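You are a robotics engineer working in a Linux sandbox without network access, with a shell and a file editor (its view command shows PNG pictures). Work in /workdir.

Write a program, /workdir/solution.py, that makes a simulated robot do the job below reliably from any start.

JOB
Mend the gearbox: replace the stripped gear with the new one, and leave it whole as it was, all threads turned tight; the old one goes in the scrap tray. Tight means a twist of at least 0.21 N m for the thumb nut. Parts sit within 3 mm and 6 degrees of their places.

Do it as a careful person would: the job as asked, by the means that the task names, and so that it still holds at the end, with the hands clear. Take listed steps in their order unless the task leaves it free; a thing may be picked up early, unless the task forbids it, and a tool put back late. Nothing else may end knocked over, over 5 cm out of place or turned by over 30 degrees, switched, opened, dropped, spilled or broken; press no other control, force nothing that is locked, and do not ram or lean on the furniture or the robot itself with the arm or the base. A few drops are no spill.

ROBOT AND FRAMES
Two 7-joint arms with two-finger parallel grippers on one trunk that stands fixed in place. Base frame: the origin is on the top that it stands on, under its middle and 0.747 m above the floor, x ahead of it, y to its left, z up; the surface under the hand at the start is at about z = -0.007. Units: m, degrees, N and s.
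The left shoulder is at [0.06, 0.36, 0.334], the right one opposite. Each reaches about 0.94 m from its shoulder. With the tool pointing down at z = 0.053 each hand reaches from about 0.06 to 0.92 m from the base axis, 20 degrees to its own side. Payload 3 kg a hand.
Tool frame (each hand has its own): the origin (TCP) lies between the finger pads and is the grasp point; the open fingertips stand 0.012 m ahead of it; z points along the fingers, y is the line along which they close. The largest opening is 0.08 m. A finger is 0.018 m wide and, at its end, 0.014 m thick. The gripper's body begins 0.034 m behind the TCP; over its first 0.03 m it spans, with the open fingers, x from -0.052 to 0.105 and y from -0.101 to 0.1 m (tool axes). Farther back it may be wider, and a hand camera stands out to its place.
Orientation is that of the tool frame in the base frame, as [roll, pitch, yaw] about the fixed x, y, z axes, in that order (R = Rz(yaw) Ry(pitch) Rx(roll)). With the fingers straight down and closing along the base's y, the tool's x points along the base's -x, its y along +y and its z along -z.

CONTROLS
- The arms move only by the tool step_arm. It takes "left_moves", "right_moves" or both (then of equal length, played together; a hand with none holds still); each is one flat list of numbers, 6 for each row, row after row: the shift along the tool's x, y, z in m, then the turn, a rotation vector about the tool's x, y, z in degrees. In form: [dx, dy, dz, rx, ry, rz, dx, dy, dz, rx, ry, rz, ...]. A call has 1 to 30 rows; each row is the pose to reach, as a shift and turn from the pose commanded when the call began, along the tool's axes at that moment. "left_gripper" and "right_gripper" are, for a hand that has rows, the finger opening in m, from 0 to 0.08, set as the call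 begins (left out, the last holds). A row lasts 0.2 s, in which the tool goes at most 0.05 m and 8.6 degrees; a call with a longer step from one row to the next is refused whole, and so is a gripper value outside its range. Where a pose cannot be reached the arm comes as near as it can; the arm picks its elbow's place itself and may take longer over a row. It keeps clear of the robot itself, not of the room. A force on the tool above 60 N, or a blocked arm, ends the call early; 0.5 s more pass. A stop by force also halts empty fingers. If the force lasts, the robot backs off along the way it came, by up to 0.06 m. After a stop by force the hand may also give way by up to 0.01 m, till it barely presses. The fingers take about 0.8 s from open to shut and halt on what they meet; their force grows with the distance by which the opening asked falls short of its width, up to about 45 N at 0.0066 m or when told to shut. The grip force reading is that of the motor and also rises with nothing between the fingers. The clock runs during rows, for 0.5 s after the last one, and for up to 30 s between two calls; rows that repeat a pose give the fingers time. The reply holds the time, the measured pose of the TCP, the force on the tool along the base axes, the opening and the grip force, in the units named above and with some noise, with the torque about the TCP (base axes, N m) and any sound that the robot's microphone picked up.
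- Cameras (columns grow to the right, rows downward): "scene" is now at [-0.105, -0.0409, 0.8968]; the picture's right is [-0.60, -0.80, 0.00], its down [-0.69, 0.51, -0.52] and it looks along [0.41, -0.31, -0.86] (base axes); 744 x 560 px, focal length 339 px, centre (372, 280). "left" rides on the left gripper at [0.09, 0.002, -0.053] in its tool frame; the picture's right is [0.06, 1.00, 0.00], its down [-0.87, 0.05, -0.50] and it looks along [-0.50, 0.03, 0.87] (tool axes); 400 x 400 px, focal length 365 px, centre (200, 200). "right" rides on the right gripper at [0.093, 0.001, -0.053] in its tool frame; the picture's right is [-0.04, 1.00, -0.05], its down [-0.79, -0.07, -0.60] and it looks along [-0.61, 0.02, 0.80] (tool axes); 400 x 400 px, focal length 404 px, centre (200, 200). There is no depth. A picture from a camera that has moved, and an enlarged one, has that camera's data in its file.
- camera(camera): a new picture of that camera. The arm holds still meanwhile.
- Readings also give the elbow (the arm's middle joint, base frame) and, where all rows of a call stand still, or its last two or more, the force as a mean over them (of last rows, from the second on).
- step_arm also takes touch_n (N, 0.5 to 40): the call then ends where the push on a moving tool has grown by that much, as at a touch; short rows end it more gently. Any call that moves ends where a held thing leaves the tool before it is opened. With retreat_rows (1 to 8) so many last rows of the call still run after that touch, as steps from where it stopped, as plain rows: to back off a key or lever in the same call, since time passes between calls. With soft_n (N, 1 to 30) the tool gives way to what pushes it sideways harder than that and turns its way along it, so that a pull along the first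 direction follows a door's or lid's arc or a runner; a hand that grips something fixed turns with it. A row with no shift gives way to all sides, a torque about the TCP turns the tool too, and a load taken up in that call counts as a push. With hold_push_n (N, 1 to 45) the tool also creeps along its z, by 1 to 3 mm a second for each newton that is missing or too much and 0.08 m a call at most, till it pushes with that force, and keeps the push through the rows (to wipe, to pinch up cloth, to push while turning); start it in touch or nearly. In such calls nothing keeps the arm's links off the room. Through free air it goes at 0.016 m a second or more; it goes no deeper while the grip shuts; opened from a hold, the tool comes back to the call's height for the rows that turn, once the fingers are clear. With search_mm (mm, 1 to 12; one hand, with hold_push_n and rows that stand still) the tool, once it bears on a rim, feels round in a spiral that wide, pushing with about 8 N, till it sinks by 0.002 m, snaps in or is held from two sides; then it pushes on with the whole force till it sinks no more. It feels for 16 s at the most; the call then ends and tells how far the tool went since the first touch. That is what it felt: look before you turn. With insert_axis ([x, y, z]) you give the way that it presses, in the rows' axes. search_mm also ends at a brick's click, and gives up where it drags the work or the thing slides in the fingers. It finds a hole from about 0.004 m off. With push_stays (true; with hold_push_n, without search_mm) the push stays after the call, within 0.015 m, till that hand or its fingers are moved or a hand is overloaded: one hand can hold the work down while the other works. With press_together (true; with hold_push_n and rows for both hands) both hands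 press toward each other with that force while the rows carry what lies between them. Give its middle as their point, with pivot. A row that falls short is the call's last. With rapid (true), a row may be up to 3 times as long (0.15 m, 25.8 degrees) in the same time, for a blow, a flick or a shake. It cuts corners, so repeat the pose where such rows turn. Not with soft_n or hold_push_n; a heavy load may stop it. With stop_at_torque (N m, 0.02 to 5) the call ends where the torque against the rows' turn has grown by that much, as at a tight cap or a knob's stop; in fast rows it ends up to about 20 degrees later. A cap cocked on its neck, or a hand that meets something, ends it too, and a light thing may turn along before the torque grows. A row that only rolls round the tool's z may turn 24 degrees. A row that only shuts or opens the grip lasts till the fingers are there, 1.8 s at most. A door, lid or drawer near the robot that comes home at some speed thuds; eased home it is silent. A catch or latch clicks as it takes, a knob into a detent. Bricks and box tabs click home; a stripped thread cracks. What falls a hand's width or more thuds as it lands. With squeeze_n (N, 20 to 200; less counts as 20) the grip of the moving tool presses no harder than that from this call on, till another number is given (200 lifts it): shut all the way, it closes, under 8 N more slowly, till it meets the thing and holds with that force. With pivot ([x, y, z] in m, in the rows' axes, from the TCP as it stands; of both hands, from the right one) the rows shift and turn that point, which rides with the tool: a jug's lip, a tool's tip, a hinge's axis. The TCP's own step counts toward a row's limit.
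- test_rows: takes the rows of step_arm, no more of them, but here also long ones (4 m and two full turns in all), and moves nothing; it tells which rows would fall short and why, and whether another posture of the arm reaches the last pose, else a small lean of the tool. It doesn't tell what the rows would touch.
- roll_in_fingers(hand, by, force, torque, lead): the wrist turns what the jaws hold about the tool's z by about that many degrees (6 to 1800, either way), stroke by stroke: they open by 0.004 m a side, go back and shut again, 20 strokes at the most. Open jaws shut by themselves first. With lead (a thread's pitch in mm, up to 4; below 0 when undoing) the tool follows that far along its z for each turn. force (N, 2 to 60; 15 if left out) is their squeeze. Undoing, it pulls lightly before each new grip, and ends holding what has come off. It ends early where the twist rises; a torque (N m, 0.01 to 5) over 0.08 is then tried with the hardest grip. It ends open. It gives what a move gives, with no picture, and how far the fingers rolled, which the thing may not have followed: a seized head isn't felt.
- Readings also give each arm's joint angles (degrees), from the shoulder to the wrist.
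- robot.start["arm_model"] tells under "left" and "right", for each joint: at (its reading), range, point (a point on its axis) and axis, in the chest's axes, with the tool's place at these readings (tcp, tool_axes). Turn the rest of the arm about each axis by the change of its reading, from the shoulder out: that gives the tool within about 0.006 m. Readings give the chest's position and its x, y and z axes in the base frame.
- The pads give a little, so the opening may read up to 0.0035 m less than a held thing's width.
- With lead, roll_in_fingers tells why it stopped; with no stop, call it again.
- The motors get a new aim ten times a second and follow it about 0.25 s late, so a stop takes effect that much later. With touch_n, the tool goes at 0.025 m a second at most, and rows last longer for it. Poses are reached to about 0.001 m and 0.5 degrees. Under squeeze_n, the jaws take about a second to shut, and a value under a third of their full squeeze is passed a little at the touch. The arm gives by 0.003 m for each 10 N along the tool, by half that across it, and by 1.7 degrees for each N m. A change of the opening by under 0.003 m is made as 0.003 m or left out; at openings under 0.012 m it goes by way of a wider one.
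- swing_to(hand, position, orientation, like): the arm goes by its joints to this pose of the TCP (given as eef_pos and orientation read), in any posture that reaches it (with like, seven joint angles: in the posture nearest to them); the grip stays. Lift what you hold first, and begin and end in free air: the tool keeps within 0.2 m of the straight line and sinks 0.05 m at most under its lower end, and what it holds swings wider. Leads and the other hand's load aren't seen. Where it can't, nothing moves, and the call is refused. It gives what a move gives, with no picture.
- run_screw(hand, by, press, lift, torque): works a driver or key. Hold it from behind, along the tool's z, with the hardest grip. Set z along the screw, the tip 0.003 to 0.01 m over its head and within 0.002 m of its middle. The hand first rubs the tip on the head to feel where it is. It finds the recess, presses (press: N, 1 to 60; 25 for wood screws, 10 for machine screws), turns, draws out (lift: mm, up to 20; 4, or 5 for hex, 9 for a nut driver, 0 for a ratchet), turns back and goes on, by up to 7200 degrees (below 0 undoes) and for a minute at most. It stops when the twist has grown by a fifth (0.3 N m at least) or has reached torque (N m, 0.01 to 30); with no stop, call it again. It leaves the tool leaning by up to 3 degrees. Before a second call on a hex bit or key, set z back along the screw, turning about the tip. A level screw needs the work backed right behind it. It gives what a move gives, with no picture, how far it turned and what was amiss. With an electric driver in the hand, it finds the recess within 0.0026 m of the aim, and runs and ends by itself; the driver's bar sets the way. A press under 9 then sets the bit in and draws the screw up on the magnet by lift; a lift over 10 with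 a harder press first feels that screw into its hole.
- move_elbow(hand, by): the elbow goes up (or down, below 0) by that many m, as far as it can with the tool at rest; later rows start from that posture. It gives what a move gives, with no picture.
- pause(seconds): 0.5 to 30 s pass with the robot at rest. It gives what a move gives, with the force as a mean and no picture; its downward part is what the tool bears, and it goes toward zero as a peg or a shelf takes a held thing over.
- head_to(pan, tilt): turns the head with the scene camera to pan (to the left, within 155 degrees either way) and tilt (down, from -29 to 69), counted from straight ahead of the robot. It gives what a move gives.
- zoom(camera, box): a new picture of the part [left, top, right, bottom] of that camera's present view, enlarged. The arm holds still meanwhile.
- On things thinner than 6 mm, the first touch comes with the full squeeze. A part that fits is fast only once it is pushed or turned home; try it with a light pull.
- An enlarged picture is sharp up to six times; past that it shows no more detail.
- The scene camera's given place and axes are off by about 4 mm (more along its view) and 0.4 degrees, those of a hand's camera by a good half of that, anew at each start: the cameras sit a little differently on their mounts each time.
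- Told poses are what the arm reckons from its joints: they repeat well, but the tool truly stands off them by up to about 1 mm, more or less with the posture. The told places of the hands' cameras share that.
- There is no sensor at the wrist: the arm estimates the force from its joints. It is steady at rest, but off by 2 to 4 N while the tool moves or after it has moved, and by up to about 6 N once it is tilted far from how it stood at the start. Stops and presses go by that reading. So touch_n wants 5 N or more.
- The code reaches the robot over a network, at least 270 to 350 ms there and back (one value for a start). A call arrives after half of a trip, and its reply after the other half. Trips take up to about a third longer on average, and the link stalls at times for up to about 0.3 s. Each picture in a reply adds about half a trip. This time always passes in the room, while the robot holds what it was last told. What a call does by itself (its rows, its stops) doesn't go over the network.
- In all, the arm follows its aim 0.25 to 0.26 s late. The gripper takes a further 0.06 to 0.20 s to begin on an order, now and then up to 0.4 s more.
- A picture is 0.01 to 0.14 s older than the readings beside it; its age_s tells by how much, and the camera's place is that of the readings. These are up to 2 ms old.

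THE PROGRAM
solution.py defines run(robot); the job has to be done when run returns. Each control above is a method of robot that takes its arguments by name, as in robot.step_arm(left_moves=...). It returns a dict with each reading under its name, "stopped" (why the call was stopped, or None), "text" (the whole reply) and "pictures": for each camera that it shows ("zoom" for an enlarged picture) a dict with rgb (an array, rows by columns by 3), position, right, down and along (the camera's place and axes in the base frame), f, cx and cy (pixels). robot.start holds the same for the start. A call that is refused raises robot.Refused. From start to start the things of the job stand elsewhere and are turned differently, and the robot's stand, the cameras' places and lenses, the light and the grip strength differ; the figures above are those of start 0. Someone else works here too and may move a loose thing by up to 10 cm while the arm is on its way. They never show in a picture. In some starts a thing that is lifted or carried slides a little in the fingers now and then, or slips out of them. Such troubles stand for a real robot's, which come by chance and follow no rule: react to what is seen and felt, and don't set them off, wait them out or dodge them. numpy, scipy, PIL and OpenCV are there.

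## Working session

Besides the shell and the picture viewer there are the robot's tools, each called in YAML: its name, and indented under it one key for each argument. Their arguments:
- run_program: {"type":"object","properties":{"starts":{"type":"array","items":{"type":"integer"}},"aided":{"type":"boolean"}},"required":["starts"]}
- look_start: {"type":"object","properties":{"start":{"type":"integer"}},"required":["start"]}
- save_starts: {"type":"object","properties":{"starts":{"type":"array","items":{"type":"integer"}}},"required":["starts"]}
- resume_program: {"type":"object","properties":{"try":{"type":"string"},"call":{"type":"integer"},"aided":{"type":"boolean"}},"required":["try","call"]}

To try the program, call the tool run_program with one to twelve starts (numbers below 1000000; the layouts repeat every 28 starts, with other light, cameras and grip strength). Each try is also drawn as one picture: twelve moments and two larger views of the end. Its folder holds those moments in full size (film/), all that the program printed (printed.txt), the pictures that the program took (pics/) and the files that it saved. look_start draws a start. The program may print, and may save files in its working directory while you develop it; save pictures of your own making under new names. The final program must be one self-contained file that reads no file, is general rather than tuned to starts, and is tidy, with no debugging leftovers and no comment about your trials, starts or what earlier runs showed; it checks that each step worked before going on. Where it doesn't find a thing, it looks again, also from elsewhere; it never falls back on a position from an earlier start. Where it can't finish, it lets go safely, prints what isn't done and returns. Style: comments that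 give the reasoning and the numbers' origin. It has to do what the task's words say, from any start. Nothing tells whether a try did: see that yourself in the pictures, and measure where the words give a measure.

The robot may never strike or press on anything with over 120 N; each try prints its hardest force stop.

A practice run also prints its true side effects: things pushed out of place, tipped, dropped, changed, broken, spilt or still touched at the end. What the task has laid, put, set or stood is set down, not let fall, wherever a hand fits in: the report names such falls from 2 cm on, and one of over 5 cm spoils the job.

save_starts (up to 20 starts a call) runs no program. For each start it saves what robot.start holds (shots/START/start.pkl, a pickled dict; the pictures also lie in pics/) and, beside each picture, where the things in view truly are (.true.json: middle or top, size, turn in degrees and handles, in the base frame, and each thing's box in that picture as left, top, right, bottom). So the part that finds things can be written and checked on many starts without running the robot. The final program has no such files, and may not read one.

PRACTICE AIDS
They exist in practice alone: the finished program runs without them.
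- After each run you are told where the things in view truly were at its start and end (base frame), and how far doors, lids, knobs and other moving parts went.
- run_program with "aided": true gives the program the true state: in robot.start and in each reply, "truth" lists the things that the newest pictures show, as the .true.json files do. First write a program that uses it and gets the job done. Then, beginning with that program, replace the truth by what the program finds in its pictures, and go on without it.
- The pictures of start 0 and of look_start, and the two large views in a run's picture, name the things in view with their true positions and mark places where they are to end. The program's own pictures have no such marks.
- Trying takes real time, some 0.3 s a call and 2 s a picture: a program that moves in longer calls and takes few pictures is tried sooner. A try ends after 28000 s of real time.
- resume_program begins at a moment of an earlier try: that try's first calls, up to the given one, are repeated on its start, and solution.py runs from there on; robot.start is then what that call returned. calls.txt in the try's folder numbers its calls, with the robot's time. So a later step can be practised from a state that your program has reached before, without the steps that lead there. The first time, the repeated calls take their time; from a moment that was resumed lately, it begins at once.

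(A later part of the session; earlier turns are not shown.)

```bash
cd /workdir && cat src/job.py
```

```text
# ---------------------------------------------------------------- the job

class Mender(Handler):

    TIGHT = 0.21  # N m, as the job asks
    LEAD = 0.00075  # of the studs' thread in half a turn, give or take a fifth
    PRESSES = (9, 16, 23, 30)  # N, down on a nut; with more, the pads slide off it
    THREAD_END = NUT_SEAT + 0.009  # where a loose nut's underside rests on the stud's point

    def __init__(self, robot):
        super().__init__(robot)
        self.home = None  # where the gearbox was found
        self.berth = None  # where the hand last had room to work on it
        self.strokes = 0  # the most half turns that a nut took to come off
        self.press = self.PRESSES[0]  # what it last took to hold the gearbox still

    # ---- getting to know the place

    def scene_view(self, **box):
        reply = self.robot.zoom(camera="scene", **box) if box else self.robot.camera(camera="scene")
        view = View(reply["pictures"]["zoom" if box else "scene"])
        for arm in self.arms:
            cover_arm(view, arm)
        return view

    def survey_views(self, found):
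        """Views of the table: the head's first, then the hands' of what the shoulders hide,
        and of the rest of their reach for as long as a thing is missing."""
        wide = self.scene_view()
        self.table.find_top(wide)
        self.table.find_leaflets(wide)
        self.table.cover_leaflets(wide)
        self.table.note(wide)
        size = np.array(wide.open.shape[::-1])
        half = size * 3 // 16  # enlarged so far, a gear's teeth show
        for y in (-0.53, 0, 0.53):
            middle = np.clip(wide.pixels(np.array([0.33, y, 0])).astype(int), half, size - half)
            yield self.scene_view(box=np.r_[middle - half, middle + half].tolist())
        for radius, azimuths in ((0.33, (-60, -15, 30)), (0.56, (-45, -10, 25, 60)), (0.24, (-85, -40, 10, 70))):
            for self.arm in self.arms:
                for azimuth in azimuths:
                    point = self.arm.place(azimuth * self.arm.inward, radius, self.table.z)
                    beside = radius == 0.33 and self.box.pose and length(point - self.box.pose.p) < 0.4
                    if self.table.top[self.table.index(point)] and (beside or len(found) < 3):
                        view = self.look_at(point, 0.48, tilts=(30,))
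                        if view:
                            yield view
                if self.arm.p[2] < 0.55:
                    self.arm.tuck(15 * self.arm.inward)

    def survey(self):
        for arm in sorted(self.arms, key=lambda arm: -arm.p[1] * arm.inward):
            arm.tuck(15 * arm.inward)
        self.robot.head_to(pan=0, tilt=62)
        self.table, found = Table(), {}
        things = {thing.name: thing for thing in (self.box, self.new_gear, self.tray)}
        for view in self.survey_views(found):
            self.table.cover_leaflets(view)
            self.table.note(view)
            for name, (score, pose) in spot_things(self.table, view).items():
                if score > found.get(name, 0.33 if name == "new gear" else 0.42):
                    found[name], things[name].pose = score, pose
        for name, thing in things.items():
            if name not in found:
                raise Trouble(f"the {name} is nowhere to be seen")
            self.table.bare |= self.table.patch(thing.hull(), 0.025)

    def choose_arm(self):
        """One arm does all; the other stands aside."""
        costs = []
        for self.arm in self.arms:
            goal, cost = self.box.pose, 0.0
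            if not self.workable(goal, self.heights(self.box)):
                able = all(self.side_stances(None))
                goal = able and self.work_place()
                if not goal:
                    goal, cost = able and self.work_place(self.new_gear), 0.2
                cost += length(goal.xy - self.box.pose.xy) if goal else 2.0
            for stance in self.side_stances(None):
                cost += 0.002 * abs(stance[2]) + max(self.arm.radius(stance[0]) - 0.6, 0) * 3 if stance else 3.0
            costs.append(cost)
        self.arm, idle = [self.arms[i] for i in np.argsort(costs)]
        idle.tuck((-20 if idle.radius(self.box.pose.p) < 0.55 else 15) * idle.inward)

    def side_stances(self, box, *ignored):
        """How the hand would get at the loose parts and the tray with the gearbox there, or gone."""
        poses = {thing: thing.pose for thing in self.loose_things()}
        self.move_box(box)
        stances = [self.grasp(part) for part in poses if part in self.parts and part not in ignored]
        stances.append(self.tray_stance(self.TILTS))
        for thing, pose in poses.items():
            thing.pose = pose
        return stances

    def move_box(self, pose):
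        """Notes a new pose of the gearbox. A part that has fallen on it rides along."""
        old, self.box.pose = self.box.pose, pose
        for thing in self.loose_things():
            if pose and thing.hull()[:, 2].min() > old.z + 0.02:
                p = pose.p + pose.R @ old.R.T @ (thing.pose.p - old.p)
                thing.pose = thing.pose.moved(p, yaw=thing.pose.yaw + pose.yaw - old.yaw)

    def drawing(self, *shown):
        """The gearbox as it now is. Parts whose turn is unsure only hide edges."""
        shape = Shape().add(HOUSING)
        for part in self.parts:
            if part.fitted:
                shape.add(part.shape, *part.seat, drawn=part in shown)
        return shape

    def redraw_box(self):
        self.box.shape = self.drawing(self.bridge)

    def find_box(self):
        """The gearbox may have swung about a nut that was turned. If both its ends are
        elsewhere, someone else has moved it, and that isn't mine to undo."""
        before = self.box.pose
        self.find(self.box)
        if min(self.shifts(before, self.box.pose)) > 0.02:
            self.home = self.home.moved(self.home.xy + self.box.pose.xy - before.xy)

    def box_views(self):
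        for end, distance, roll, tilt in ((-1, 0.13, -120, 0), (1, 0.13, -90, 0), (0, 0.33, -60, 35), (0, 0.17, -60, 35),
                                          (-1, 0.14, 0, 40), (1, 0.14, 0, 40), (0, 0.28, 0, 40), (1, 0.3, 60, 35),
                                          (-1, 0.13, 90, 0), (1, 0.13, 90, 0), (0, 0.33, 150, 0)):
            point = self.box.pose.on(end * STUD_X, NUT_SEAT).p
            headings = [self.arm.heading_for(point, roll * self.arm.sense + by) for by in (0, 25, -25)]
            yield self.look_at(point, distance, headings, sorted(range(0, 61, 10), key=lambda t: abs(t - tilt)))

    def measure_box(self):
        """Looks at the gearbox from all sides, near and far. An error in the camera's mount
        goes with the hand while the gearbox stays, which tells the two apart."""
        box, arm = self.box, self.arm
        self.find(box)
        gaze = arm.R @ arm.gaze
        views = [view for view in self.box_views() if view]
        if not views:
            raise Trouble("the hand can't get a look at the gearbox")
        doubt, shape, fits = doubts(0.005, 3, z=0.004, size=0.04), self.drawing(self.bridge, *self.nuts), []
        # Along its view the camera may be off by more than the edges lie apart, and with it the
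        # first find, which the gearbox's unknown size has shifted too. So the fit has many starts.
        for shift, by_size in product(np.linspace(-0.012, 0.012, 5), (-0.007, 0, 0.007)):
            pose, mount = box.pose.moved(box.pose.p + (shift + by_size) * gaze), np.r_[shift * arm.gaze, 0, 0, 0]
            for reach in (0.008, 0.003):
                pose = fit(shape, pose, views, doubt, reach, mount)
            fits.append((likeness(shape, pose, views), pose, list(mount)))
        _, pose, arm.mount[:] = max(fits)
        self.redraw_box()
        pose = fit(box.shape, pose, views, doubt, 0.002, arm.mount)
        score, pose = best_fit(box.shape, turned(pose, (0, 180)), views, doubt, 0.002)  # the arrow tells the ends apart
        if score < 1.2 * self.SURE:
            arm.mount[:] = 0
            raise Trouble("the views of the gearbox don't agree")
        box.pose, self.table.z, self.leeway = pose, pose.z, {}
        for thing in (self.tray, self.new_gear):
            thing.pose = thing.pose._replace(z=pose.z)
        self.new_gear.pose = self.new_gear.pose._replace(size=pose.size)
        for nut in self.nuts:
            nut.pose = nut.pose or self.seat(nut)
        for view in views:
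            self.table.cover_leaflets(view)
            self.table.note(view)

    # ---- walking the gearbox to where the hand can turn its nuts, and back

    def along_box(self, part, box, heights):
        """The stance that takes the bridge or the gear at its seat, or None."""
        p = self.grip_point(part, box.on(*part.seat), 0)
        askew = (0,) if part is self.bridge else (0, 20, -20, 40, -40)  # the fingers pass the step gear
        for heading in sorted((box.yaw + end + angle for end in (0, 180) for angle in askew),
                              key=lambda heading: abs(self.arm.roll_for(p, heading) - self.arm.mid_roll)):
            if self.allows(heights, OPEN_HAND, p, heading, 0):
                return p, heading, 0
        return None

    def workable(self, box, heights, margin=0.0):
        for nut in self.nuts:
            p = self.grip_point(nut, box.on(*nut.seat), 0)
            rolls = self.arm.mid_roll + np.linspace(-115, 115, 11)
            if not (0.321 + margin < self.arm.radius(p) < 0.7 - margin and all(
                    self.allows(heights, OPEN_HAND, p, self.arm.heading_for(p, roll), 0) for roll in rolls)):
                return False
        return all(self.along_box(part, box, heights) for part in (self.bridge, self.old_gear))

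    def in_reach(self):
        """Whether the hand can work on the gearbox. The margins allow for a nudge of 1 cm."""
        if self.workable(self.box.pose, self.heights(self.box)):
            self.berth = self.box.pose
        return self.berth is not None and self.off_by(self.box.pose, self.berth) < 0.01

    def nut_stance(self, nut, box, heading, tilt, heights):
        """The stance that takes a nut on its stud, or the bare stud; None if there is no room."""
        p = self.grip_point(nut, box.on(*nut.seat), tilt) + nut.fitted * nut.slack * UP
        x, y, z = ((OPEN_HAND @ tool_axes(heading, tilt).T + p - box.p) @ box.R / box.size).T
        on_bridge = np.any((abs(x) < 0.095) & (abs(y) < 0.018) & (z < NUT_SEAT))
        return (p, heading, tilt) if not on_bridge and self.allows(heights, OPEN_HAND, p, heading, tilt) else None

    def lead(self, box, nut, goal, heights, room):
        """Plans to lead one end of the gearbox, by its nut, straight to where that end is
        at the goal. The other end trails, and the hand turns along, so that the nut isn't
        twisted. Gives the gearbox's last pose and the hand's stances, or None."""
        half = np.sign(nut.seat[0]) * 0.095
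        front, back, target = box.on(half, 0).xy, box.on(-half, 0).xy, goal.on(half, 0).xy
        poses = []
        for front in np.linspace(front, target, int(length(target - front) / 0.008) + 2):
            way = (front - back) / length(front - back) * abs(half) * box.size
            back = front - 2 * way
            poses.append(box.moved(front - way, yaw=bearing(way / half)))
        gaps = [room[self.table.index(pose.to_base(FOOTPRINT))].min() for pose in poses + [goal]]
        if min(gaps) < min(0.015, gaps[0] - 0.005, gaps[-1] - 0.005):
            return None
        for tilt, heading in product(self.TILTS, self.headings(front)):
            def stance(pose):
                return self.nut_stance(nut, pose, heading + pose.yaw - poses[-1].yaw, tilt, heights)
            if all(map(stance, poses[-1:] + poses)):
                return poses[-1], [stance(pose) for pose in poses]
        return None

    def ends_in_turn(self, box, goal):
        """The nuts in the order to try them: pulling is steadier than pushing."""
        def merit(nut):
            way = goal.on(*nut.seat).xy - box.on(*nut.seat).xy
            return length(way) + 0.5 * np.sign(nut.seat[0]) * way @ unit(box.yaw)
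        return sorted(self.nuts, key=merit, reverse=True)

    def next_lead(self, box, goal, heights, room):
        """The first of at most two leads that bring the gearbox to the goal, or None."""
        nuts = self.ends_in_turn(box, goal)
        for nut, other in (nuts, nuts[::-1]):
            plan = self.lead(box, nut, goal, heights, room)
            if plan and (self.off_by(plan[0], goal) < 0.008 or self.lead(plan[0], other, goal, heights, room)):
                return nut, plan[1]
        return None

    def shifts(self, box, goal):
        return [length(box.on(*nut.seat).xy - goal.on(*nut.seat).xy) for nut in self.nuts]

    def off_by(self, box, goal):
        return max(self.shifts(box, goal))

    def floor_plan(self, *ignored):
        """The heights without the gearbox, and each cell's distance from the nearest thing."""
        heights = self.heights(self.box, *ignored)
        free = self.table.top & (heights <= self.table.z)
        return heights, (ndimage.distance_transform_edt(free) - ndimage.distance_transform_edt(~free)) * self.table.CELL

    def work_place(self, *ignored):
        """The nearest pose of the gearbox that can be worked on, reached and left again."""
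        box = self.box.pose
        heights, room = self.floor_plan(*ignored)
        wider = ndimage.maximum_filter(heights, 5)  # a walk ends up to 1 cm off
        goals = [(length(spot - box.xy) + 0.001 * abs(angle), box.moved(spot, yaw=box.yaw + angle))
                 for spot in grid(box.xy, 0.36, 0.015)
                 if 0.32 < self.arm.radius(spot) < 0.68 and room[self.table.index(spot)] > 0.055
                 for angle in range(-80, 81, 10)]
        goals = (goal for _, goal in sorted(goals) if room[self.table.index(goal.to_base(FOOTPRINT))].min() > 0.02
                 and self.workable(goal, wider, 0.012))
        blocked = self.side_stances(None, *ignored).count(None)  # by other things than the gearbox
        for goal in islice(goals, 150):
            if self.next_lead(box, goal, heights, room) and self.next_lead(goal, self.home or box, heights, room):
                if self.side_stances(goal, *ignored).count(None) == blocked:
                    return goal
        return None

    def walk(self, goal, there):
        """The gearbox weighs nearly what a hand may carry, so it is walked like a cupboard:
        one end at a time, just clear of the table."""
        arm = self.arm
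        for _ in range(6):
            plan = not there() and self.next_lead(self.box.pose, goal, *self.floor_plan())
            if not plan:
                return
            nut, stances = plan
            p, heading, tilt = stances[0]
            self.go(p + 0.035 * UP, heading, tilt, grip=0.05)
            self.reach_down(p)
            if nut.fitted:
                self.close_on(nut)
< truncated lines 281-486 >
        return len(twists) > 5 and np.mean(twists[-6:]) > self.TIGHT + 0.04

    def make_fast(self, nut, bears=True):
        """Draws a nut tight and leaves it. A gearbox that has turned along is turned back by the nut,
        unpressed; a little too far, as the nut then has to be proved again."""
        if not self.draw_tight(nut, bears):
            return False
        nut.tight, nut.slack = True, 0.0
        if (swing := self.swing(nut)) < -7:
            self.twist(nut, swing - 5, 0, step=3)
            nut.tight = self.draw_tight(nut)
        heading = self.arm.stance()[1]
        self.rise(0.04)
        self.find_box()
        nut.flats = heading - self.box.pose.yaw
        return True

    def run_down(self, nut, free_strokes=0):
        """Turns a nut down its thread till it is tight on the bridge: briskly as far as it is
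        sure to run free, then in parts so small that the gearbox can't swing far."""
        arm = self.arm
        self.over_nut(nut, arm.mid_roll + 90)
        seated = self.grip_point(nut, self.seat(nut), 0)[2]
        for _ in range(free_strokes):
            nut.slack = max(nut.slack - self.LEAD, 0)
            stopped = arm.spin(-180, grip=0, z=seated + nut.slack, stop_at_torque=0.45)
            self.wind_back(nut, 90, seated + nut.slack)
            if stopped:
                break
        self.find_flats(nut)
        slides = 0
        for _ in range(140):
            if self.roll_to(arm.mid_roll - 80) >= 0:
                nut.slack = max(nut.slack - self.LEAD, 0)
                self.wind_back(nut, 90, seated + nut.slack)
            twist = self.twist(nut, 22.5, limit=0.25)
            swung = bool(self.swing(nut))
            if (swung or twist is None or twist > 0.17) and self.make_fast(nut, swung):
                return
            slides += twist is None
            if swung or slides > 3:
                break
        raise Trouble("the thumb nut does not come down tight")

    def put_nut_on(self, nut):
        if nut.fitted:
            self.run_down(nut)
        else:
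            self.start_nut(nut)
            self.run_down(nut, self.strokes - 4)  # the start took over one, and the last one off was partly idle
        height = self.height_on_seat(nut)
        if height is None or height > 0.0025:
            raise Trouble("the thumb nut is not down on the bridge")
        if height < -0.0025:  # its rim is 5 mm lower then
            self.lay_aside(nut)
            nut.fell = True
            raise Trouble("the thumb nut was upside down")

    def tighten(self, nut):
        """Draws a nut tight again. So little a turn can also be made with a tilted hand,
        wherever the gearbox stands, if need be off the nut's flats."""
        box, heights = self.box.pose, self.heights(self.box)
        headings = sorted(box.yaw + nut.flats + np.arange(0, 360, 45),
                          key=lambda heading: abs(self.arm.roll_for(self.seat(nut).p, heading)))
        sweeps = [(0, 10, -10, -20)] + [(askew, askew - 6) for askew in (0, 8, -8, 15, -15, 22)]
        for sweep, tilt, heading in product(sweeps, self.TILTS, headings):
            stances = [self.nut_stance(nut, box, heading + angle, tilt, heights) for angle in sweep]
            if all(stances):
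                p, heading, tilt = stances[0]
                self.go(p + 0.035 * UP, heading, tilt, grip=self.grip_width(nut) + 0.012)
                self.reach_down(p)
                if not self.make_fast(nut):
                    self.rise(0.04)
                    self.run_down(nut)
                return
        raise Trouble("the hand has no room to tighten the thumb nut")

    def finish(self):
        """Leading the gearbox may loosen a nut, and tightening a nut may turn the gearbox."""
        self.put_back()
        for nut in self.nuts:
            if not nut.tight:
                self.tighten(nut)
        if not all(nut.tight for nut in self.nuts):
            raise Trouble("a thumb nut does not get tight")
        if self.off_by(self.box.pose, self.home) > 0.03:
            raise Trouble("the gearbox has turned along with a nut")

    # ---- parts off and on

    def lift_off(self, part):
        """Takes a part off the gearbox, straight up over the studs."""
        arm = self.arm
        if part in self.nuts:
            self.unscrew(part)
        else:
            self.find_box()
            self.bring_in_reach()
            part.pose = self.seat(part)
            stance = self.along_box(part, self.box.pose, self.heights(self.box))
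            if stance is None:
                raise Trouble(f"there is no room to take the {part.name}")
            p, heading, tilt = stance
            self.go(p + 0.03 * UP, heading, tilt, grip=self.grip_width(part) + 0.012)
            self.reach_down(p)
            self.close_on(part)
        self.take_hold(part)
        start, clear = arm.aim_p, arm.aim_p + (0.006 - self.height_over(STUD_TOP)) * UP
        for _ in range(4):
            if not arm.line(clear, step=0.004, touch_n=10) or arm.opening < self.held_width - 0.006:
                if arm.reading("ft_force")[2] < -6:  # the gearbox hangs on it
                    break
                part.fitted = False
                self.redraw_box()
                return self.check_grip()
            self.wiggle(2)
        arm.line(start, step=0.002)
        raise Trouble(f"the {part.name} is stuck")

    def lay_aside(self, part):
        if part.fitted:
            self.lift_off(part)
        elif self.held is not part:
            self.pick(part)
        self.park()

    def tray_stance(self, tilts):
        """The stance that stands a gear in the tray: in the middle, or up to 12 mm from it."""
        heights, points = self.heights(self.old_gear), hand_points(0.034)
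        floor = self.tray.pose.on(0, TRAY_FLOOR)._replace(size=self.new_gear.pose.size)
        for tilt, shift, heading in product(tilts, [np.zeros(2), *circle(0.012, 0, 8)], self.headings(floor.p)):
            stance = self.grip_point(self.old_gear, floor.moved(floor.xy + shift), tilt), heading, tilt
            if self.allows(heights, points, *stance):
                return stance
        return None

    def scrap(self, gear):
        if gear.fitted:
            self.lift_off(gear)
        for _ in range(5):
            self.find(self.tray)
            stance = self.held and self.tray_stance([self.level_tilt()])
            if stance:
                p, heading, tilt = stance
                floor = at(p, self.tray.pose.on(0, TRAY_FLOOR).z)
                self.follow_slide(self.picture(of_load=True))
                if self.set_down(*self.stance_for(floor, heading, tilt)):
                    gear.pose = gear.pose._replace(z=floor[2])
                    self.find(self.tray)
                    self.find(gear)
                    inside = self.tray.pose.R.T @ (gear.pose.p - self.tray.pose.p)
                    if abs(inside).max() < 0.028 and gear.pose.lean < 15:
                        return
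                continue
            # A tray close to the shoulder takes a tilted hand, and so a new grip on the gear.
            if self.held:
                self.park()
            stance = self.tray_stance(self.TILTS)
            if stance is None:
                raise Trouble("the hand can't get at the tray")
            self.pick(gear, [tilt for tilt in self.TILTS if self.tray_stance([tilt - 2]) and self.tray_stance([tilt + 2])]
                      or [stance[2]])
        raise Trouble("the stripped gear does not get into the tray")

    def height_over(self, z):
        """How far the held part's underside is above this height of the gearbox's drawing."""
        return self.held_pose(self.hold).z - self.box.pose.on(0, z).z

    def offer(self, part, entry, heading):
        """Holds a part just above what it goes on, lined up by a last look at both."""
        def stance(z):
            tilt, turn_by = self.level_tilt(), 0.0
            if part not in self.nuts:
                yaw = bearing(tool_axes(heading, tilt) @ self.hold.R[:, 0])
                turn_by = wrap(self.box.pose.yaw - yaw, part.period)
            return self.stance_for(self.box.pose.on(part.seat[0], z).p, heading + turn_by, tilt)

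        for _ in range(3):
            self.go(*stance(STUD_TOP + 0.025))
            view = self.picture(of_load=True)
            self.follow_slide(view)
            view.cover(part.hull(self.held_pose(self.hold)))
            seen = fit(self.box.shape, self.box.pose, [view], doubts(0.002, 1))
            if likeness(self.box.shape, seen, [view]) > 0.7 * self.SURE and self.off_by(seen, self.box.pose) < 0.002:
                break
            self.find_box()
            self.bring_in_reach()
        if abs(self.level_tilt()) > 12:
            raise Trouble(f"the {part.name} has tipped in the fingers")
        self.go(*stance(entry + 0.004))

    def feel_for_hole(self):
        self.arm.play([(self.arm.aim_p, self.arm.aim_R)] * 2, hold_push_n=8, search_mm=3)

    def wiggle(self, angle, sink=0.0):
        p, R = self.arm.aim_p - sink * UP, self.arm.aim_R
        self.arm.play([(p, R @ turn("z", angle * share / 3)) for share in (1, 2, 3, 2, 1, 0, -1, -2, -3, -2, -1, 0)])

    def put_on(self, part):
        """Slides the new gear or the bridge down to its seat."""
        arm, seat = self.arm, part.seat[1]
        if part.fitted:
            self.lift_off(part)
        self.bring_in_reach()
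        self.pick_upright(part)
        stance = self.along_box(part, self.box.pose, self.heights(self.box))
        if stance is None:
            raise Trouble(f"there is no room to fit the {part.name}")
        self.offer(part, STUD_TOP if part is self.bridge else SHAFT_TOP, stance[1])
        for attempt in range(7):
            arm.line(at(arm.aim_p, arm.p[2] - self.height_over(seat) - 0.004), step=0.002, touch_n=6 + attempt)
            self.check_grip()
            gap = self.height_over(seat)
            if gap < 0.003:  # whatever it may catch on is 7 mm or more above the seat
                break
            if part is self.new_gear and gap < 0.014:
                self.wiggle(TOOTH * 0.6, sink=0.002)  # tooth on tooth
            elif attempt % 2:
                self.wiggle(1.5, sink=0.002)
            else:
                self.feel_for_hole()
        else:
            raise Trouble(f"the {part.name} does not go down to its seat")
        self.let_go()
        part.fitted = True
        self.redraw_box()
        height = self.height_on_seat(part)
        if height is None or height > 0.0025:
            raise Trouble(f"the {part.name} is not seen on its seat")

    def height_on_seat(self, part):
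        """How far above its seat a part is seen from two sides; None if it isn't there."""
        self.find_box()
        seat = self.seat(part)
        point = seat.on(0, part.height).p
        views = [self.look_at(point, 0.12 + part.radius, tilts=tilts) for tilts in ((0, 15, 30), (40, 30, 50))]
        yaws = (0,) if part is self.bridge else np.arange(3) * part.period / 3
        guesses = [guess for z in np.arange(-0.004, 0.013, 0.004) for guess in turned(seat.on(0, z), yaws)]
        score, pose = best_fit(part.shape, guesses, [view for view in views if view] or [self.picture()],
                               doubts(0.002, 5, z=0.003), 0.003)
        return pose.z - seat.z if score > self.SURE and length(pose.xy - seat.xy) < 0.003 else None

    def take_stock(self, part):
        """A part may have fallen back on its stud or shaft, or off it."""
        seat = self.seat(part)
        if part is not self.held and (part.fitted or length(part.pose.xy - seat.xy) < 0.03):
            height = self.height_on_seat(part)
            part.fitted, part.slack = height is not None, max(height or 0.0, 0.0)
            part.pose = seat._replace(z=self.table.z)
            self.redraw_box()

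    # ---- the whole

    def get_clear(self):
        """After any trouble: the hand lets go, or lays down what it carries, and rises."""
        arm = self.arm
        if self.held and not self.held.fitted:
            if self.table.patch(self.box.hull())[self.table.index(arm.p)]:
                arm.line(arm.aim_p + max(0.01 - self.height_over(STUD_TOP), 0) * UP, step=0.004, touch_n=15)
            for _ in range(3):
                with suppress(Trouble):
                    self.check_grip()
                    if self.held:
                        self.park()
            if self.held:  # as a last resort, on whatever is below
                arm.line(at(arm.aim_p, self.table.z), step=0.0014, touch_n=6)
                self.let_go()
        elif arm.p[2] < 0.3:
            self.held = None
            arm.jaws(max(arm.opening + 0.01, 0.03))
            self.rise(0.04)

    def attempt(self, name, step, *part):
        """Does a step; after a failure, makes sure of how things are and tries again."""
        troubles = (Trouble, self.robot.Refused)
        for failures in range(6):
            try:
                if failures and self.home:
                    if failures == 3:
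                        self.measure_box()
                    self.find_box()
                    if part:
                        self.take_stock(*part)
                    with suppress(Trouble):
                        self.look_round(self.box, *part)
                    if part and failures > 1:
                        self.set_free(*part)
                        self.berth = None
                step(*part)
                return True
            except troubles as trouble:
                print(f"Trouble in {name}: {trouble}")
                with suppress(*troubles):
                    self.get_clear()
        return False

    def mend(self):
        first, second = self.nuts
        steps = [("finding the things", self.survey),
                 ("making room to work", self.make_room),
                 ("taking the first nut off", self.lay_aside, first),
                 ("taking the second nut off", self.lay_aside, second),
                 ("taking the bridge off", self.lay_aside, self.bridge),
                 ("putting the stripped gear in the tray", self.scrap, self.old_gear),
                 ("fitting the new gear", self.put_on, self.new_gear),
                 ("fitting the bridge", self.put_on, self.bridge),
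                 ("putting the first nut on", self.put_nut_on, first),
                 ("putting the second nut on", self.put_nut_on, second),
                 ("leaving the gearbox in its place, with its nuts tight", self.finish)]
        while steps and self.attempt(*steps[0]):
            del steps[0]
        if steps and self.home:
            self.attempt("putting the gearbox back", self.put_back)
        with suppress(self.robot.Refused):
            self.arm.tuck(15 * self.arm.inward)
        print("Not done: " + "; ".join(step[0] for step in steps) if steps else "The gearbox is mended.")


def run(robot):
    Mender(robot).mend()
```

```bash
cd /workdir && cat src/dev.py src/hooks.py off.py t3.py e11.py sm.py tr.sh tail.py
```

```text
import builtins, pickle, time as _time
_f = open('log.txt', 'w')
_shots = open('shots.pkl', 'wb')
_state = {'n': 0, 'truth': [], 't': 0}
def _fmt(x):
    if isinstance(x, (float, np.floating)): return '%g' % round(x, 4 if abs(x) < 2 else 1)
    if isinstance(x, (np.ndarray, list, tuple)) and np.ndim(np.array(x, dtype=object)) > 0: return '[' + ','.join(_fmt(v) for v in x) + ']'
    return str(x)
def log(*a): builtins.print(_state['n'], 't%.0f' % _state['t'], *[_fmt(x) for x in a], file=_f, flush=True)
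def T(name, near=None):
    c = [t for t in _state['truth'] if name in t['name'] and 'centre' in t]
    if not c: return None
    return c[0] if near is None else min(c, key=lambda t: np.linalg.norm(np.array(t['centre'][:len(near)]) - near))
def TS(name, near=None):
    t = T(name, near)
    return 'T(none)' if t is None else ('T(%s %s y%s t%s)' % (name, t['centre'], t.get('yaw'), t.get('tilt'))).replace(', ', ',')
class Spy:
    def __init__(s, r):
        s._r = r; s.start = r.start; s.Refused = r.Refused; s._last = dict(r.start); _state['truth'] = r.start.get('truth', [])
        s._c = open('trace.txt', 'w')
    def __getattr__(s, name):
        def call(**k):
            try:
                r = getattr(s._r, name)(**k)
            except s.Refused as e:
                log('REFUSED', name, str(e)[:200]); raise
            _state['n'] += 1; _state['t'] = r.get('t', _state['t'])
            if 'truth' in r:
                names = {t['name'] for t in r['truth']}
                _state['truth'] = r['truth'] + [t for t in _state['truth'] if t['name'] not in names]
            s._last.update(r)
            h = 'left' if 'left_moves' in k or k.get('hand') == 'left' else 'right'
            brief = {a: ((np.round(b, 3).tolist() if isinstance(b, (float, list)) else b) if 'moves' not in a else (len(b) // 6, [round(x, 4) for x in b[-6:]])) for a, b in k.items()}
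            extra = [l for l in r['text'].split('\n') if not l.startswith(('t:', 'left_', 'right_', 'left joints', 'right joints', 'chest', 'head', 'taken', 'stops so far'))]
            builtins.print(_state['n'], _state['t'], name, str(brief).replace(' ', ''), *[str(r.get(h + x, '')).replace(' ', '') for x in ('_eef_pos', '_orientation', '_ft_force', '_ft_torque', '_opening', '_grasp_force', '_joint angles')], extra, file=s._c, flush=True)
            for c, p in r.get('pictures', {}).items():
                cam = k.get('camera', c)
                pickle.dump(dict(n=_state['n'], tag=_state.get('tag'), cam=cam, pic=p, truth=_state['truth'], p=s._last.get(cam + '_eef_pos'), o=s._last.get(cam + '_orientation'), opening=s._last.get(cam + '_opening'), readings={a: b for a, b in s._last.items() if a.startswith(('left_', 'right_'))}), _shots); _shots.flush()
            return r
        return call

def _err(thing, pose=None):
    pose = pose or thing.pose
    name = {'gearbox': 'housing', 'tray': 'scrap'}.get(thing.name, thing.name)
    t = T(name, pose.xy)
    if not t or 'foot_top_z' not in t: return '%s %s lean%.0f' % (thing.name, _fmt(list(pose[:4])), pose.lean)
    e = 1000 * (np.r_[pose.on(0, thing.height / 2).xy - t['centre'][:2], pose.z - t['foot_top_z'][0]])
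    return '%s err[%.1f %.1f %.1f] yaw%.1f lean%.0f/%s' % (thing.name, *e, wrap(pose.yaw - t.get('yaw', 0), thing.period), pose.lean, t.get('tilt'))
def _hook(cls, name, after):
    f = getattr(cls, name)
    def g(self, *a, **k):
        old = _state.get('tag'); _state['tag'] = name + ' ' + str(getattr(a[0], 'name', '') if a else ''); _state['me'] = self
        try: r = f(self, *a, **k)
        finally: _state['tag'] = old
        o = after(self, r, *a)
        if o is not None: log(name, *o)
        return r
    setattr(cls, name, g)
_bf = best_fit
def best_fit(*a):
    r = _bf(*a); _state['score'] = round(float(r[0]), 2); return r
_F = lambda s: [round(float(v), 1) for v in s.arm.reading('ft_force')]
_hook(Handler, 'find', lambda s, r, t, *a: None)
_hook(Handler, 'refine', lambda s, r, t, v: (r, _state['score'], _err(t)))
_hook(Handler, 'seek', lambda s, r, t, *a: (r[0], _err(t, r[1])))
_hook(Handler, 'confirm', lambda s, r, t, *a: (r, _state['score'], _err(t)))
def _th(s, r, p): _state['h'] = s.hold.p; return (' see_hold', _state['score'], _err(p, s.held_pose(s.hold)))
_hook(Handler, 'take_hold', _th)
_hook(Handler, 'follow_slide', lambda s, r, v: (' see_hold', np.round(1000 * (s.hold.p - _state['h']), 1), _err(s.held, s.held_pose(s.hold))))
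_hook(Handler, 'set_down', lambda s, r, p, h, t, *a: (r, p, t, *a))
_hook(Mender, 'choose_arm', lambda s, r: (s.arm.side, len(s.table.leaflets), _err(s.box), _err(s.new_gear), _err(s.tray)))
_hook(Mender, 'measure_box', lambda s, r: (_err(s.box), s.box.pose.size, T('housing') and T('housing').get('size'), s.arm.mount, [n.slack for n in s.nuts]))
_hook(Mender, 'work_place', lambda s, r, *a: (s.arm.side, len(a), r and np.array(r[:4]) - s.box.pose[:4]))
_hook(Mender, 'walk', lambda s, r, g, t: (s.off_by(s.box.pose, g),))
_hook(Mender, 'comes_up', lambda s, r: (r, round(1000 * (s.arm.p[2] - s.arm.aim_p[2]) + 3, 1), _F(s)))
_hook(Mender, 'twist', lambda s, r, n, *a: (r, a[0], a[1:], TS('thumb nut', s.arm.p), T('housing') and T('housing').get('yaw')))
_hook(Mender, 'swing', lambda s, r, n: (bool(r), r, _state['score'], T('housing') and T('housing').get('yaw'), s.box.pose.yaw))
_hook(Mender, 'offer', lambda s, r, p, *a: (_err(p, s.held_pose(s.hold)), 'aim', np.round(1000 * (s.held_pose(s.hold).xy - s.seat(p).xy), 1), _err(s.box)))
_hook(Mender, 'feel_for_hole', lambda s, r: (s.held and s.height_over(s.held.seat[1]),))
_hook(Mender, 'wiggle', lambda s, r, *a: (s.held and s.height_over(s.held.seat[1]),))
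_hook(Mender, 'height_on_seat', lambda s, r, p: ('sits', r, _state['score'], p.name, TS(p.name, s.seat(p).xy)))
_hook(Mender, 'draw_tight', lambda s, r, n, *a: (r, s.press))
_hook(Mender, 'finish', lambda s, r: [TS('thumb nut', s.seat(n).xy) for n in s.nuts] + [TS('housing')])
def print(*a):
    log('PRINT', *a)
    if not str(a[0]).startswith('Trouble'): builtins.print(str(a[0])[:60])
# offline helpers
import pickle,glob,sys,time
for f in ['hdr.py','src/motion.py','src/sight.py','src/parts.py','src/table.py','src/hand.py','src/job.py']:
    try: exec(compile(open('/workdir/'+f).read(),f,'exec'))
    except FileNotFoundError: pass
from mont import mont
np.set_printoptions(precision=4,suppress=True,linewidth=200)
def shots(run):
    out=[]
    with open(f'/workdir/runs/{run}/shots.pkl','rb') as f:
        try:
            while 1: out.append(pickle.load(f))
        except EOFError: return out
def tr(s,name,near=None):
    c=[t for t in s['truth'] if name in t['name'] and 'centre' in t and 'size' in t]
    if not c: return None
    return c[0] if near is None else min(c,key=lambda t:length(np.array(t['centre'][:2])-near[:2]))
def tpose(s,name,k=None,near=None):
    t=tr(s,name,near)
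    if not t and name=='scrap': t=[dict(centre=t['top'],foot_top_z=[t['top'][2]-0.004],yaw=t['yaw']) for t in s['truth'] if 'scrap' in t['name']][0]
    return t and Pose(*t['centre'][:2],t['foot_top_z'][0],t['yaw'],k or tr(s,'housing')['size'][0]/0.19)
def mkview(s,mount=np.zeros(6)):
    if s['cam']=='scene': return View(s['pic'])
    R=turn('xyz',s['o']); v=View(s['pic'],R,mount); w=s['opening']/2
    for g in(-1,1): v.cover(np.array([[x*a,g*(w+y),z] for x in(-1,1) for a,y,z in((0.011,-0.002,0.014),(0.011,0.017,0.014),(0.013,-0.002,-0.04),(0.013,0.034,-0.02),(0.013,0.034,-0.04))])@R.T+s['p'])
    return v
def draw(view,items,size=400,crop=None,gain=True):
    im=view.rgb; o=np.zeros(2); h=max(im.shape[:2])
    if crop is not None:
        px=outline(*items[0],view)[1]; px=px[sample(view.open,px)>.5] if (sample(view.open,px)>.5).any() else px; h=np.ptp(px,axis=0).max()*crop; o=(px.max(0)+px.min(0))/2-h/2
    z=size/h; im=cv2.warpAffine(im,np.array([[z,0,-o[0]*z],[0,z,-o[1]*z]]),(size,size if crop else int(im.shape[0]*z)),flags=cv2.INTER_CUBIC)
    im=np.uint8(np.clip(255*(np.clip(im,0,255)/np.percentile(im,99))**0.7 if gain else im,0,255))[...,::-1].copy()
    for sh,po in items:
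        px=outline(sh,po,view)[1]
        for q in (px[sample(view.open,px)>.5]-o)*z: cv2.circle(im,tuple(int(v) for v in np.round(q)),1 if size>450 else 0,(255,255,0),-1)
    return im
RUNS=[r.split('/')[-1] for r in sorted(glob.glob('/workdir/runs/01[345]_*'))]
class _R: pass
def arms(s):
    r=_R(); r.start=_START; return {h:Arm(r,h,s['readings']) for h in('left','right')}
_START=pickle.load(open('/workdir/shots/24/start.pkl','rb'))
def mkview(s,mount=np.zeros(6)):
    A=arms(s)
    if s['cam']=='scene':
        v=View(s['pic'])
        for a in A.values(): cover_arm(v,a)
    else: v=View(s['pic'],A[s['cam']].R,mount); cover_fingers(v,A[s['cam']])
    return v
from off import *
ims=[]
for run,ns in (('030_start89',(281,283)),('030_start90',(638,640)),('030_start91',(222,224,311,313)),('030_start92',(181,183,198,200))):
    S=shots(run)
    for s in S:
        if s['n'] in ns:
            v=mkview(s); im=draw(v,[],300); cv2.putText(im,run[-2:]+' %d'%s['n'],(5,15),0,.5,(0,255,0)); ims.append(im)
            print(run,s['n'],[(t['centre'],t.get('tilt')) for t in s['truth'] if 'thumb nut' in t['name'] and 'centre' in t])
cv2.imwrite('v/a.png',np.vstack([np.hstack(ims[i:i+4]) for i in(0,4,8)]))
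def run(robot):
    robot.start=dict(robot.start,pictures={h:robot.camera(camera=h)['pictures'][h] for h in('left','right')})
    M=Mender(robot); arm=M.arms[1]; p=arm.p.copy()
    def yaw(): return T('housing')['yaw']
    def nut(): return T('thumb nut',arm.p)
    def do(tag,angle,step,press,**o):
        q=at(nut()['centre'],p[2]); arm.resync(); h=arm.stance()[1]
        arm.line(q+.002*UP,tool_axes(h)); arm.line(q)
        a0=yaw(); n0=wrap(nut()['yaw']-yaw())
        arm.spin(angle,step=step,grip=0,z=q[2]-press,**o)
        t=arm.reading('ft_torque'); f=arm.reading('ft_force'); w=arm.opening; z=arm.p[2]
        arm.spin(0,z=q[2]); arm.jaws(.038)
        log(tag,angle,step,press,'tq',(t-arm.reading('ft_torque'))[2],'F',(f-arm.reading('ft_force'))[2],'w',w,'dz',round(1000*(z-q[2]),1),'box',wrap(yaw()-a0),'nut',n0,wrap(nut()['yaw']-yaw()))
    for ang,press in ((22.5,.0035),(15,.0035),(22.5,0),(10,.0035)):
        do('slow',-10,2,.0035)
        do('flick',-ang,24,press)
        do('back',10,3,0)
        do('flick',-ang,24,press)
        do('back',10,3,0)
        do('free',22.5,24,.0035)
        do('free',22.5,24,0)
        do('slow',-30,5,.0035)
import sys,glob,re
def tok(l):
    w=l.split()
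    if len(w)<5: return ''
    if w[2]=='twist':
        if w[3]=='None': return 'N '
        if w[4]=='22.5': return '.' if float(w[3])<.17 else 'S ' if w[3]=='0.25' else 'o '
        if w[4]=='2.5': return '%d '%round(100*float(w[3]))
    if w[2]=='swing' and w[3]=='True': return '<%.0f> '%float(w[4])
    if w[2]=='draw_tight' and w[3]=='True': return '|%s| '%w[4]
    return ''
for d in sorted(glob.glob('runs/%s*'%sys.argv[1])):
    L=open(d+'/log.txt').read().split('\n'); print('==',d[5:],'f%d w%d p%d'%(sum('feel_for' in l for l in L),sum(' wiggle' in l for l in L),sum('set_down' in l for l in L)),re.sub(r'\.{4,}',lambda m:'(%d)'%len(m[0]),''.join(map(tok,L)))[:400])
    n=0
    for l in L:
        if re.search('Trouble|Not done|REFUSED|Error|confirm|set_down False|sits None|finish.* t180',l) and ' twist ' not in l:
            n+=1
            if n<int(sys.argv[2] if sys.argv[2:] else 7) or 'Not done' in l: print('  ',l.replace('PRINT ','').replace('Trouble in ','')[:120])
    F=[l for l in open(d+'/trace.txt') if re.search('passed its limit|blocked|crack',l)]
    for l in F[:3]: print('  !',len(F),l[:12],l[l.rfind("['"):][:90].strip())
#!/bin/bash
# tr.sh run from to : trace and log lines
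(awk -v a=$2 -v b=$3 '$1>=a && $1<=b && $3!="camera"' runs/$1/trace.txt | sed -E "s/step_arm //; s/'(right|left)_moves'://; s/'(right|left)_gripper'/g/; s/stopped in (row [0-9]+) \([a-z]+ hand\):/\1/; s/the force on the tool changed by as much as was asked/TOUCH/; s/; the commanded pose[^]]*//; s/\.0([],])/\1/g; s/([^0-9])0\.([0-9])/\1.\2/g; s/ \[\]$//" | cut -c1-260;  awk -v a=$2 -v b=$3 '$1>=a && $1<=b' runs/$1/log.txt | cut -c1-170) | sort -s -n -k1,1 | head -${4:-40}
_run0=run
def run(robot):
    import traceback
    try: _run0(Spy(robot))
    except Exception:
        log(traceback.format_exc()); builtins.print('CRASH')
```

```bash
cd /workdir && sed -n 278,490p src/job.py
```

```text
            self.reach_down(p)
            if nut.fitted:
                self.close_on(nut)
            else:
                arm.jaws(0)
            nut.tight = False  # the gearbox's drag may turn it back
            lift = 0.006 * UP  # of which the arm's give takes 4 mm
            arm.line(p + lift, step=0.002)
            arm.play([(q + lift, tool_axes(heading, tilt)) for q, heading, tilt in stances])
            arm.line(at(arm.aim_p, p[2]), step=0.002)
            arm.jaws(0.05)
            yaw = self.box.pose.yaw + wrap(arm.stance()[1] - heading)
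            self.move_box(self.box.pose.moved(arm.p[:2], yaw=yaw).on(-nut.seat[0], 0))
            self.rise(0.04)
            self.find(self.box)

    def make_room(self):
        self.berth = None
        self.choose_arm()
        self.measure_box()
        self.home = self.home or self.box.pose
        self.bring_in_reach()

    def bring_in_reach(self):
        if self.in_reach():
            return
        if self.held:
            raise Trouble("the gearbox is no longer where the hand can work on it")
        self.look_round(self.box)
        goal = self.work_place()
        if not goal:
            goal = not self.new_gear.fitted and self.work_place(self.new_gear)
            if not goal:
                raise Trouble("there is no place where the hand can turn the nuts")
            self.pick(self.new_gear)
            self.park(self.table.patch(np.r_[self.box.hull(), self.box.hull(goal)], 0.03))
        self.walk(goal, self.in_reach)
        self.measure_box()
        if not self.in_reach():
            raise Trouble("the hand has no room to turn the nuts")

    def set_free(self, part):
        """Walks the gearbox away from a part that has come to lie against it."""
        if part in self.loose_things() and not self.grasp(part):
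            self.walk(self.work_place() or self.home, lambda: self.grasp(part))
            self.pick(part)
            self.park(self.table.patch(self.box.hull(self.berth), 0.03))

    def put_back(self):
        self.find_box()
        self.home = self.home._replace(z=self.box.pose.z, size=self.box.pose.size)
        self.walk(self.home, lambda: self.off_by(self.box.pose, self.home) < 0.003)
        if self.off_by(self.box.pose, self.home) > 0.02:
            raise Trouble("the gearbox can't be led back")

    # ---- nuts

    def over_nut(self, nut, roll):
        """Brings the open jaws round a nut on its stud."""
        self.find_box()
        self.bring_in_reach()
        nut.pose = self.seat(nut).on(0, nut.slack)
        p = self.grip_point(nut, nut.pose, 0)
        self.go(p + 0.03 * UP, self.arm.heading_for(p, roll), 0, grip=self.grip_width(nut) + 0.012)
        self.reach_down(p)

    def roll_to(self, roll):
        """The turn, in whole eighths, that brings the hand nearest to this roll."""
        p, heading, _ = self.arm.stance()
        return 45 * round((roll - self.arm.roll_for(p, heading)) / 45)

    def wind_back(self, nut, roll, z):
        """Opens the jaws and turns them round the nut, ready for the next stroke."""
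        arm = self.arm
        arm.spin(self.roll_to(arm.mid_roll + roll), grip=self.grip_width(nut) + 0.01, z=z)
        p, (_, lean, wring, *_) = arm.aim_p, abs(arm.reading("joint angles"))
        if lean > 3:
            arm.ease()
        elif wring > 20:  # while the upper arm stands upright, its posture can't be changed
            self.rise(0.06)
            arm.ease()
            self.reach_down(p)

    def find_flats(self, nut):
        """To the pads the nut's rim has eight flats, 2 mm narrower than its corners and good
        for twice the twist. Three widths, 15 degrees apart, tell where they are."""
        arm, wide = self.arm, self.grip_width(nut) + 0.01
        widths = []
        for angle in (-15, 15, 15):
            arm.spin(angle, grip=wide)
            self.close_on(nut)
            widths.append(arm.opening)
        corner = bearing(widths @ unit(np.array([-120, 0, 120]))) / 8
        arm.spin(wrap(corner + 22.5, 45) - 15, grip=wide)

    def comes_up(self):
        """A light pull: the arm gives by 3 mm at 10 N, so a nut on its thread stays behind, or
        else comes with half the gearbox's weight."""
        arm = self.arm
        start = arm.p[2]
        arm.line(at(arm.aim_p, start + 0.003), step=0.002)
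        return arm.p[2] > start + 0.0018 and arm.reading("ft_force")[2] > -4.5

    def twist(self, nut, angle, press=PRESSES[0], step=5, limit=2.0):
        """Grips a nut, turns it clockwise and lets go. Tells the twist that it took, or None if
        the fingers slid down it. The gearbox stands loose, and on a smooth table it turns
        sooner than a tight nut, so it is pressed down meanwhile."""
        arm = self.arm
        p, heading, tilt = arm.stance()
        tilt = round(tilt)
        # The arm gives by 0.4 mm a newton, and swerves outward by a third of that.
        low = p - 0.0004 * press * at(unit(arm.azimuth(p)) / 3, 1)
        poses = [(q, tool_axes(heading, tilt)) for q in np.linspace(p, low, 2 + press // 20)[1:]]
        angles = np.linspace(0, angle, int(abs(angle) / step) + 2)[1:]
        poses += [(low, tool_axes(heading - by, tilt)) for by in angles]
        stopped = arm.play([(p, arm.aim_R)] + poses, grip=0, stop_at_torque=limit)
        if stopped and "torque" not in stopped:
            raise Trouble(f"the hand was {stopped}")
        strained = arm.reading("ft_torque")[2]
        held = abs(arm.opening - self.grip_width(nut)) < 0.005 and arm.p[2] > p[2] - 0.0025
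        arm.line(at(p, arm.p[2]))
        arm.jaws(self.grip_width(nut) + 0.01)
        twist = limit if stopped else strained - arm.reading("ft_torque")[2]  # the reading's zero drifts
        if stopped or length(arm.p - p) > 0.0015:
            arm.line(arm.aim_p + 0.002 * UP)
            arm.resync(1.0)
            arm.line(p, tool_axes(arm.stance()[1], tilt))
        return twist if held else None

    def swing(self, nut):
        """How far the gearbox is seen to have turned along with the nut between the jaws."""
        box, x = self.box.pose, nut.seat[0]
        guesses = [pose.on(-x, 0) for pose in turned(box.on(x, 0), range(-56, 29, 4))]
        score, seen = best_fit(self.box.shape, guesses, [self.picture()], doubts(0.002, 3), 0.003)
        swing = wrap(seen.yaw - box.yaw)
        return swing if score > 0.9 * self.SURE and abs(swing) > 5 else 0.0  # so close a view may be 2 degrees off

    def break_free(self, nut):
        """Loosens a nut by a flick, which the gearbox's mass resists too. A second flick,
        without pressing, proves that it runs."""
        def sticks(press):
            self.twist(nut, -22.5, press, step=24)
            if swing := self.swing(nut):
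                self.twist(nut, swing, 0, step=3)
            return swing

        if all(sticks(press) or sticks(0) for press in self.PRESSES + self.PRESSES[2:]):
            raise Trouble("the thumb nut does not break free")

    def unscrew(self, nut):
        arm = self.arm
        self.over_nut(nut, arm.mid_roll - 90)
        self.find_flats(nut)
        self.break_free(nut)
        seated = self.grip_point(nut, self.seat(nut), 0)[2]
        end = (self.THREAD_END - NUT_SEAT) * nut.pose.size
        for stroke in range(1, 25):
            nut.slack = min(nut.slack + 1.2 * self.LEAD, end)  # it may have sat short of tight
            arm.spin(self.roll_to(arm.mid_roll + 90), grip=0, z=seated + nut.slack)
            if abs(arm.opening - self.grip_width(nut)) > 0.005:
                raise Trouble("the jaws lost the thumb nut")
            z = arm.p[2]
            if nut.slack > 0.4 * end and self.comes_up():
                nut.pose = nut.pose.moved(at(arm.p, self.seat(nut).z + end + arm.p[2] - z))
                self.strokes = max(self.strokes, stroke)
                return
            self.wind_back(nut, -90, seated + nut.slack)
        raise Trouble("the thumb nut does not come off")

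    def start_nut(self, nut):
        """Sets a nut on its stud and turns it till the thread has it; only then may the jaws open."""
        arm = self.arm
        self.bring_in_reach()
        self.pick_upright(nut)
        p = self.seat(nut).p
        self.offer(nut, STUD_TOP, arm.heading_for(p, arm.mid_roll + 110))
        for attempt in range(4):
            arm.line(at(arm.aim_p, arm.p[2] - self.height_over(self.THREAD_END) - 0.005), step=0.002, touch_n=6)
            if attempt or self.height_over(self.THREAD_END) > 0.0015:
                self.feel_for_hole()
            arm.spin(-220, step=12, z=arm.p[2] - 0.002)
            self.check_grip()
            if not self.comes_up():
                nut.fitted, nut.slack, self.held = True, self.THREAD_END - NUT_SEAT - 2 * self.LEAD, None
                arm.jaws(self.grip_width(nut) + 0.012)
                self.rise(0.03)
                return self.redraw_box()
            arm.spin(220)
        raise Trouble("the thumb nut does not catch its thread")

    def draw_tight(self, nut, bears=True):
        """Turns a nut on by degrees till the twist proves it tight, pressing harder while that
        stays low. One that isn't known to bear is left as soon as it seems to run free."""
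        twists, excess, press, most = [], 0.0, self.press, self.PRESSES[-1]
        for _ in range(12):
            twist = self.twist(nut, 2.5, press)
            if twist is None:
                press = most = max(press - 7, 0)
                continue
            twists.append(twist)
            # A reading scatters by 0.1 N m, so what they show above the mark has to add up to four times that.
            excess = max(excess + twist - self.TIGHT, 0.0)
            if excess >= 0.4:
                self.press = press
                return True
            if not bears and np.mean(twists) < 0.13:  # a running nut takes 0.04 N m
                return False
            if twist < self.TIGHT + 0.12:
                press = min(press + 7, most)
        return len(twists) > 5 and np.mean(twists[-6:]) > self.TIGHT + 0.04

    def make_fast(self, nut, bears=True):
        """Draws a nut tight and leaves it. A gearbox that has turned along is turned back by the nut,
```

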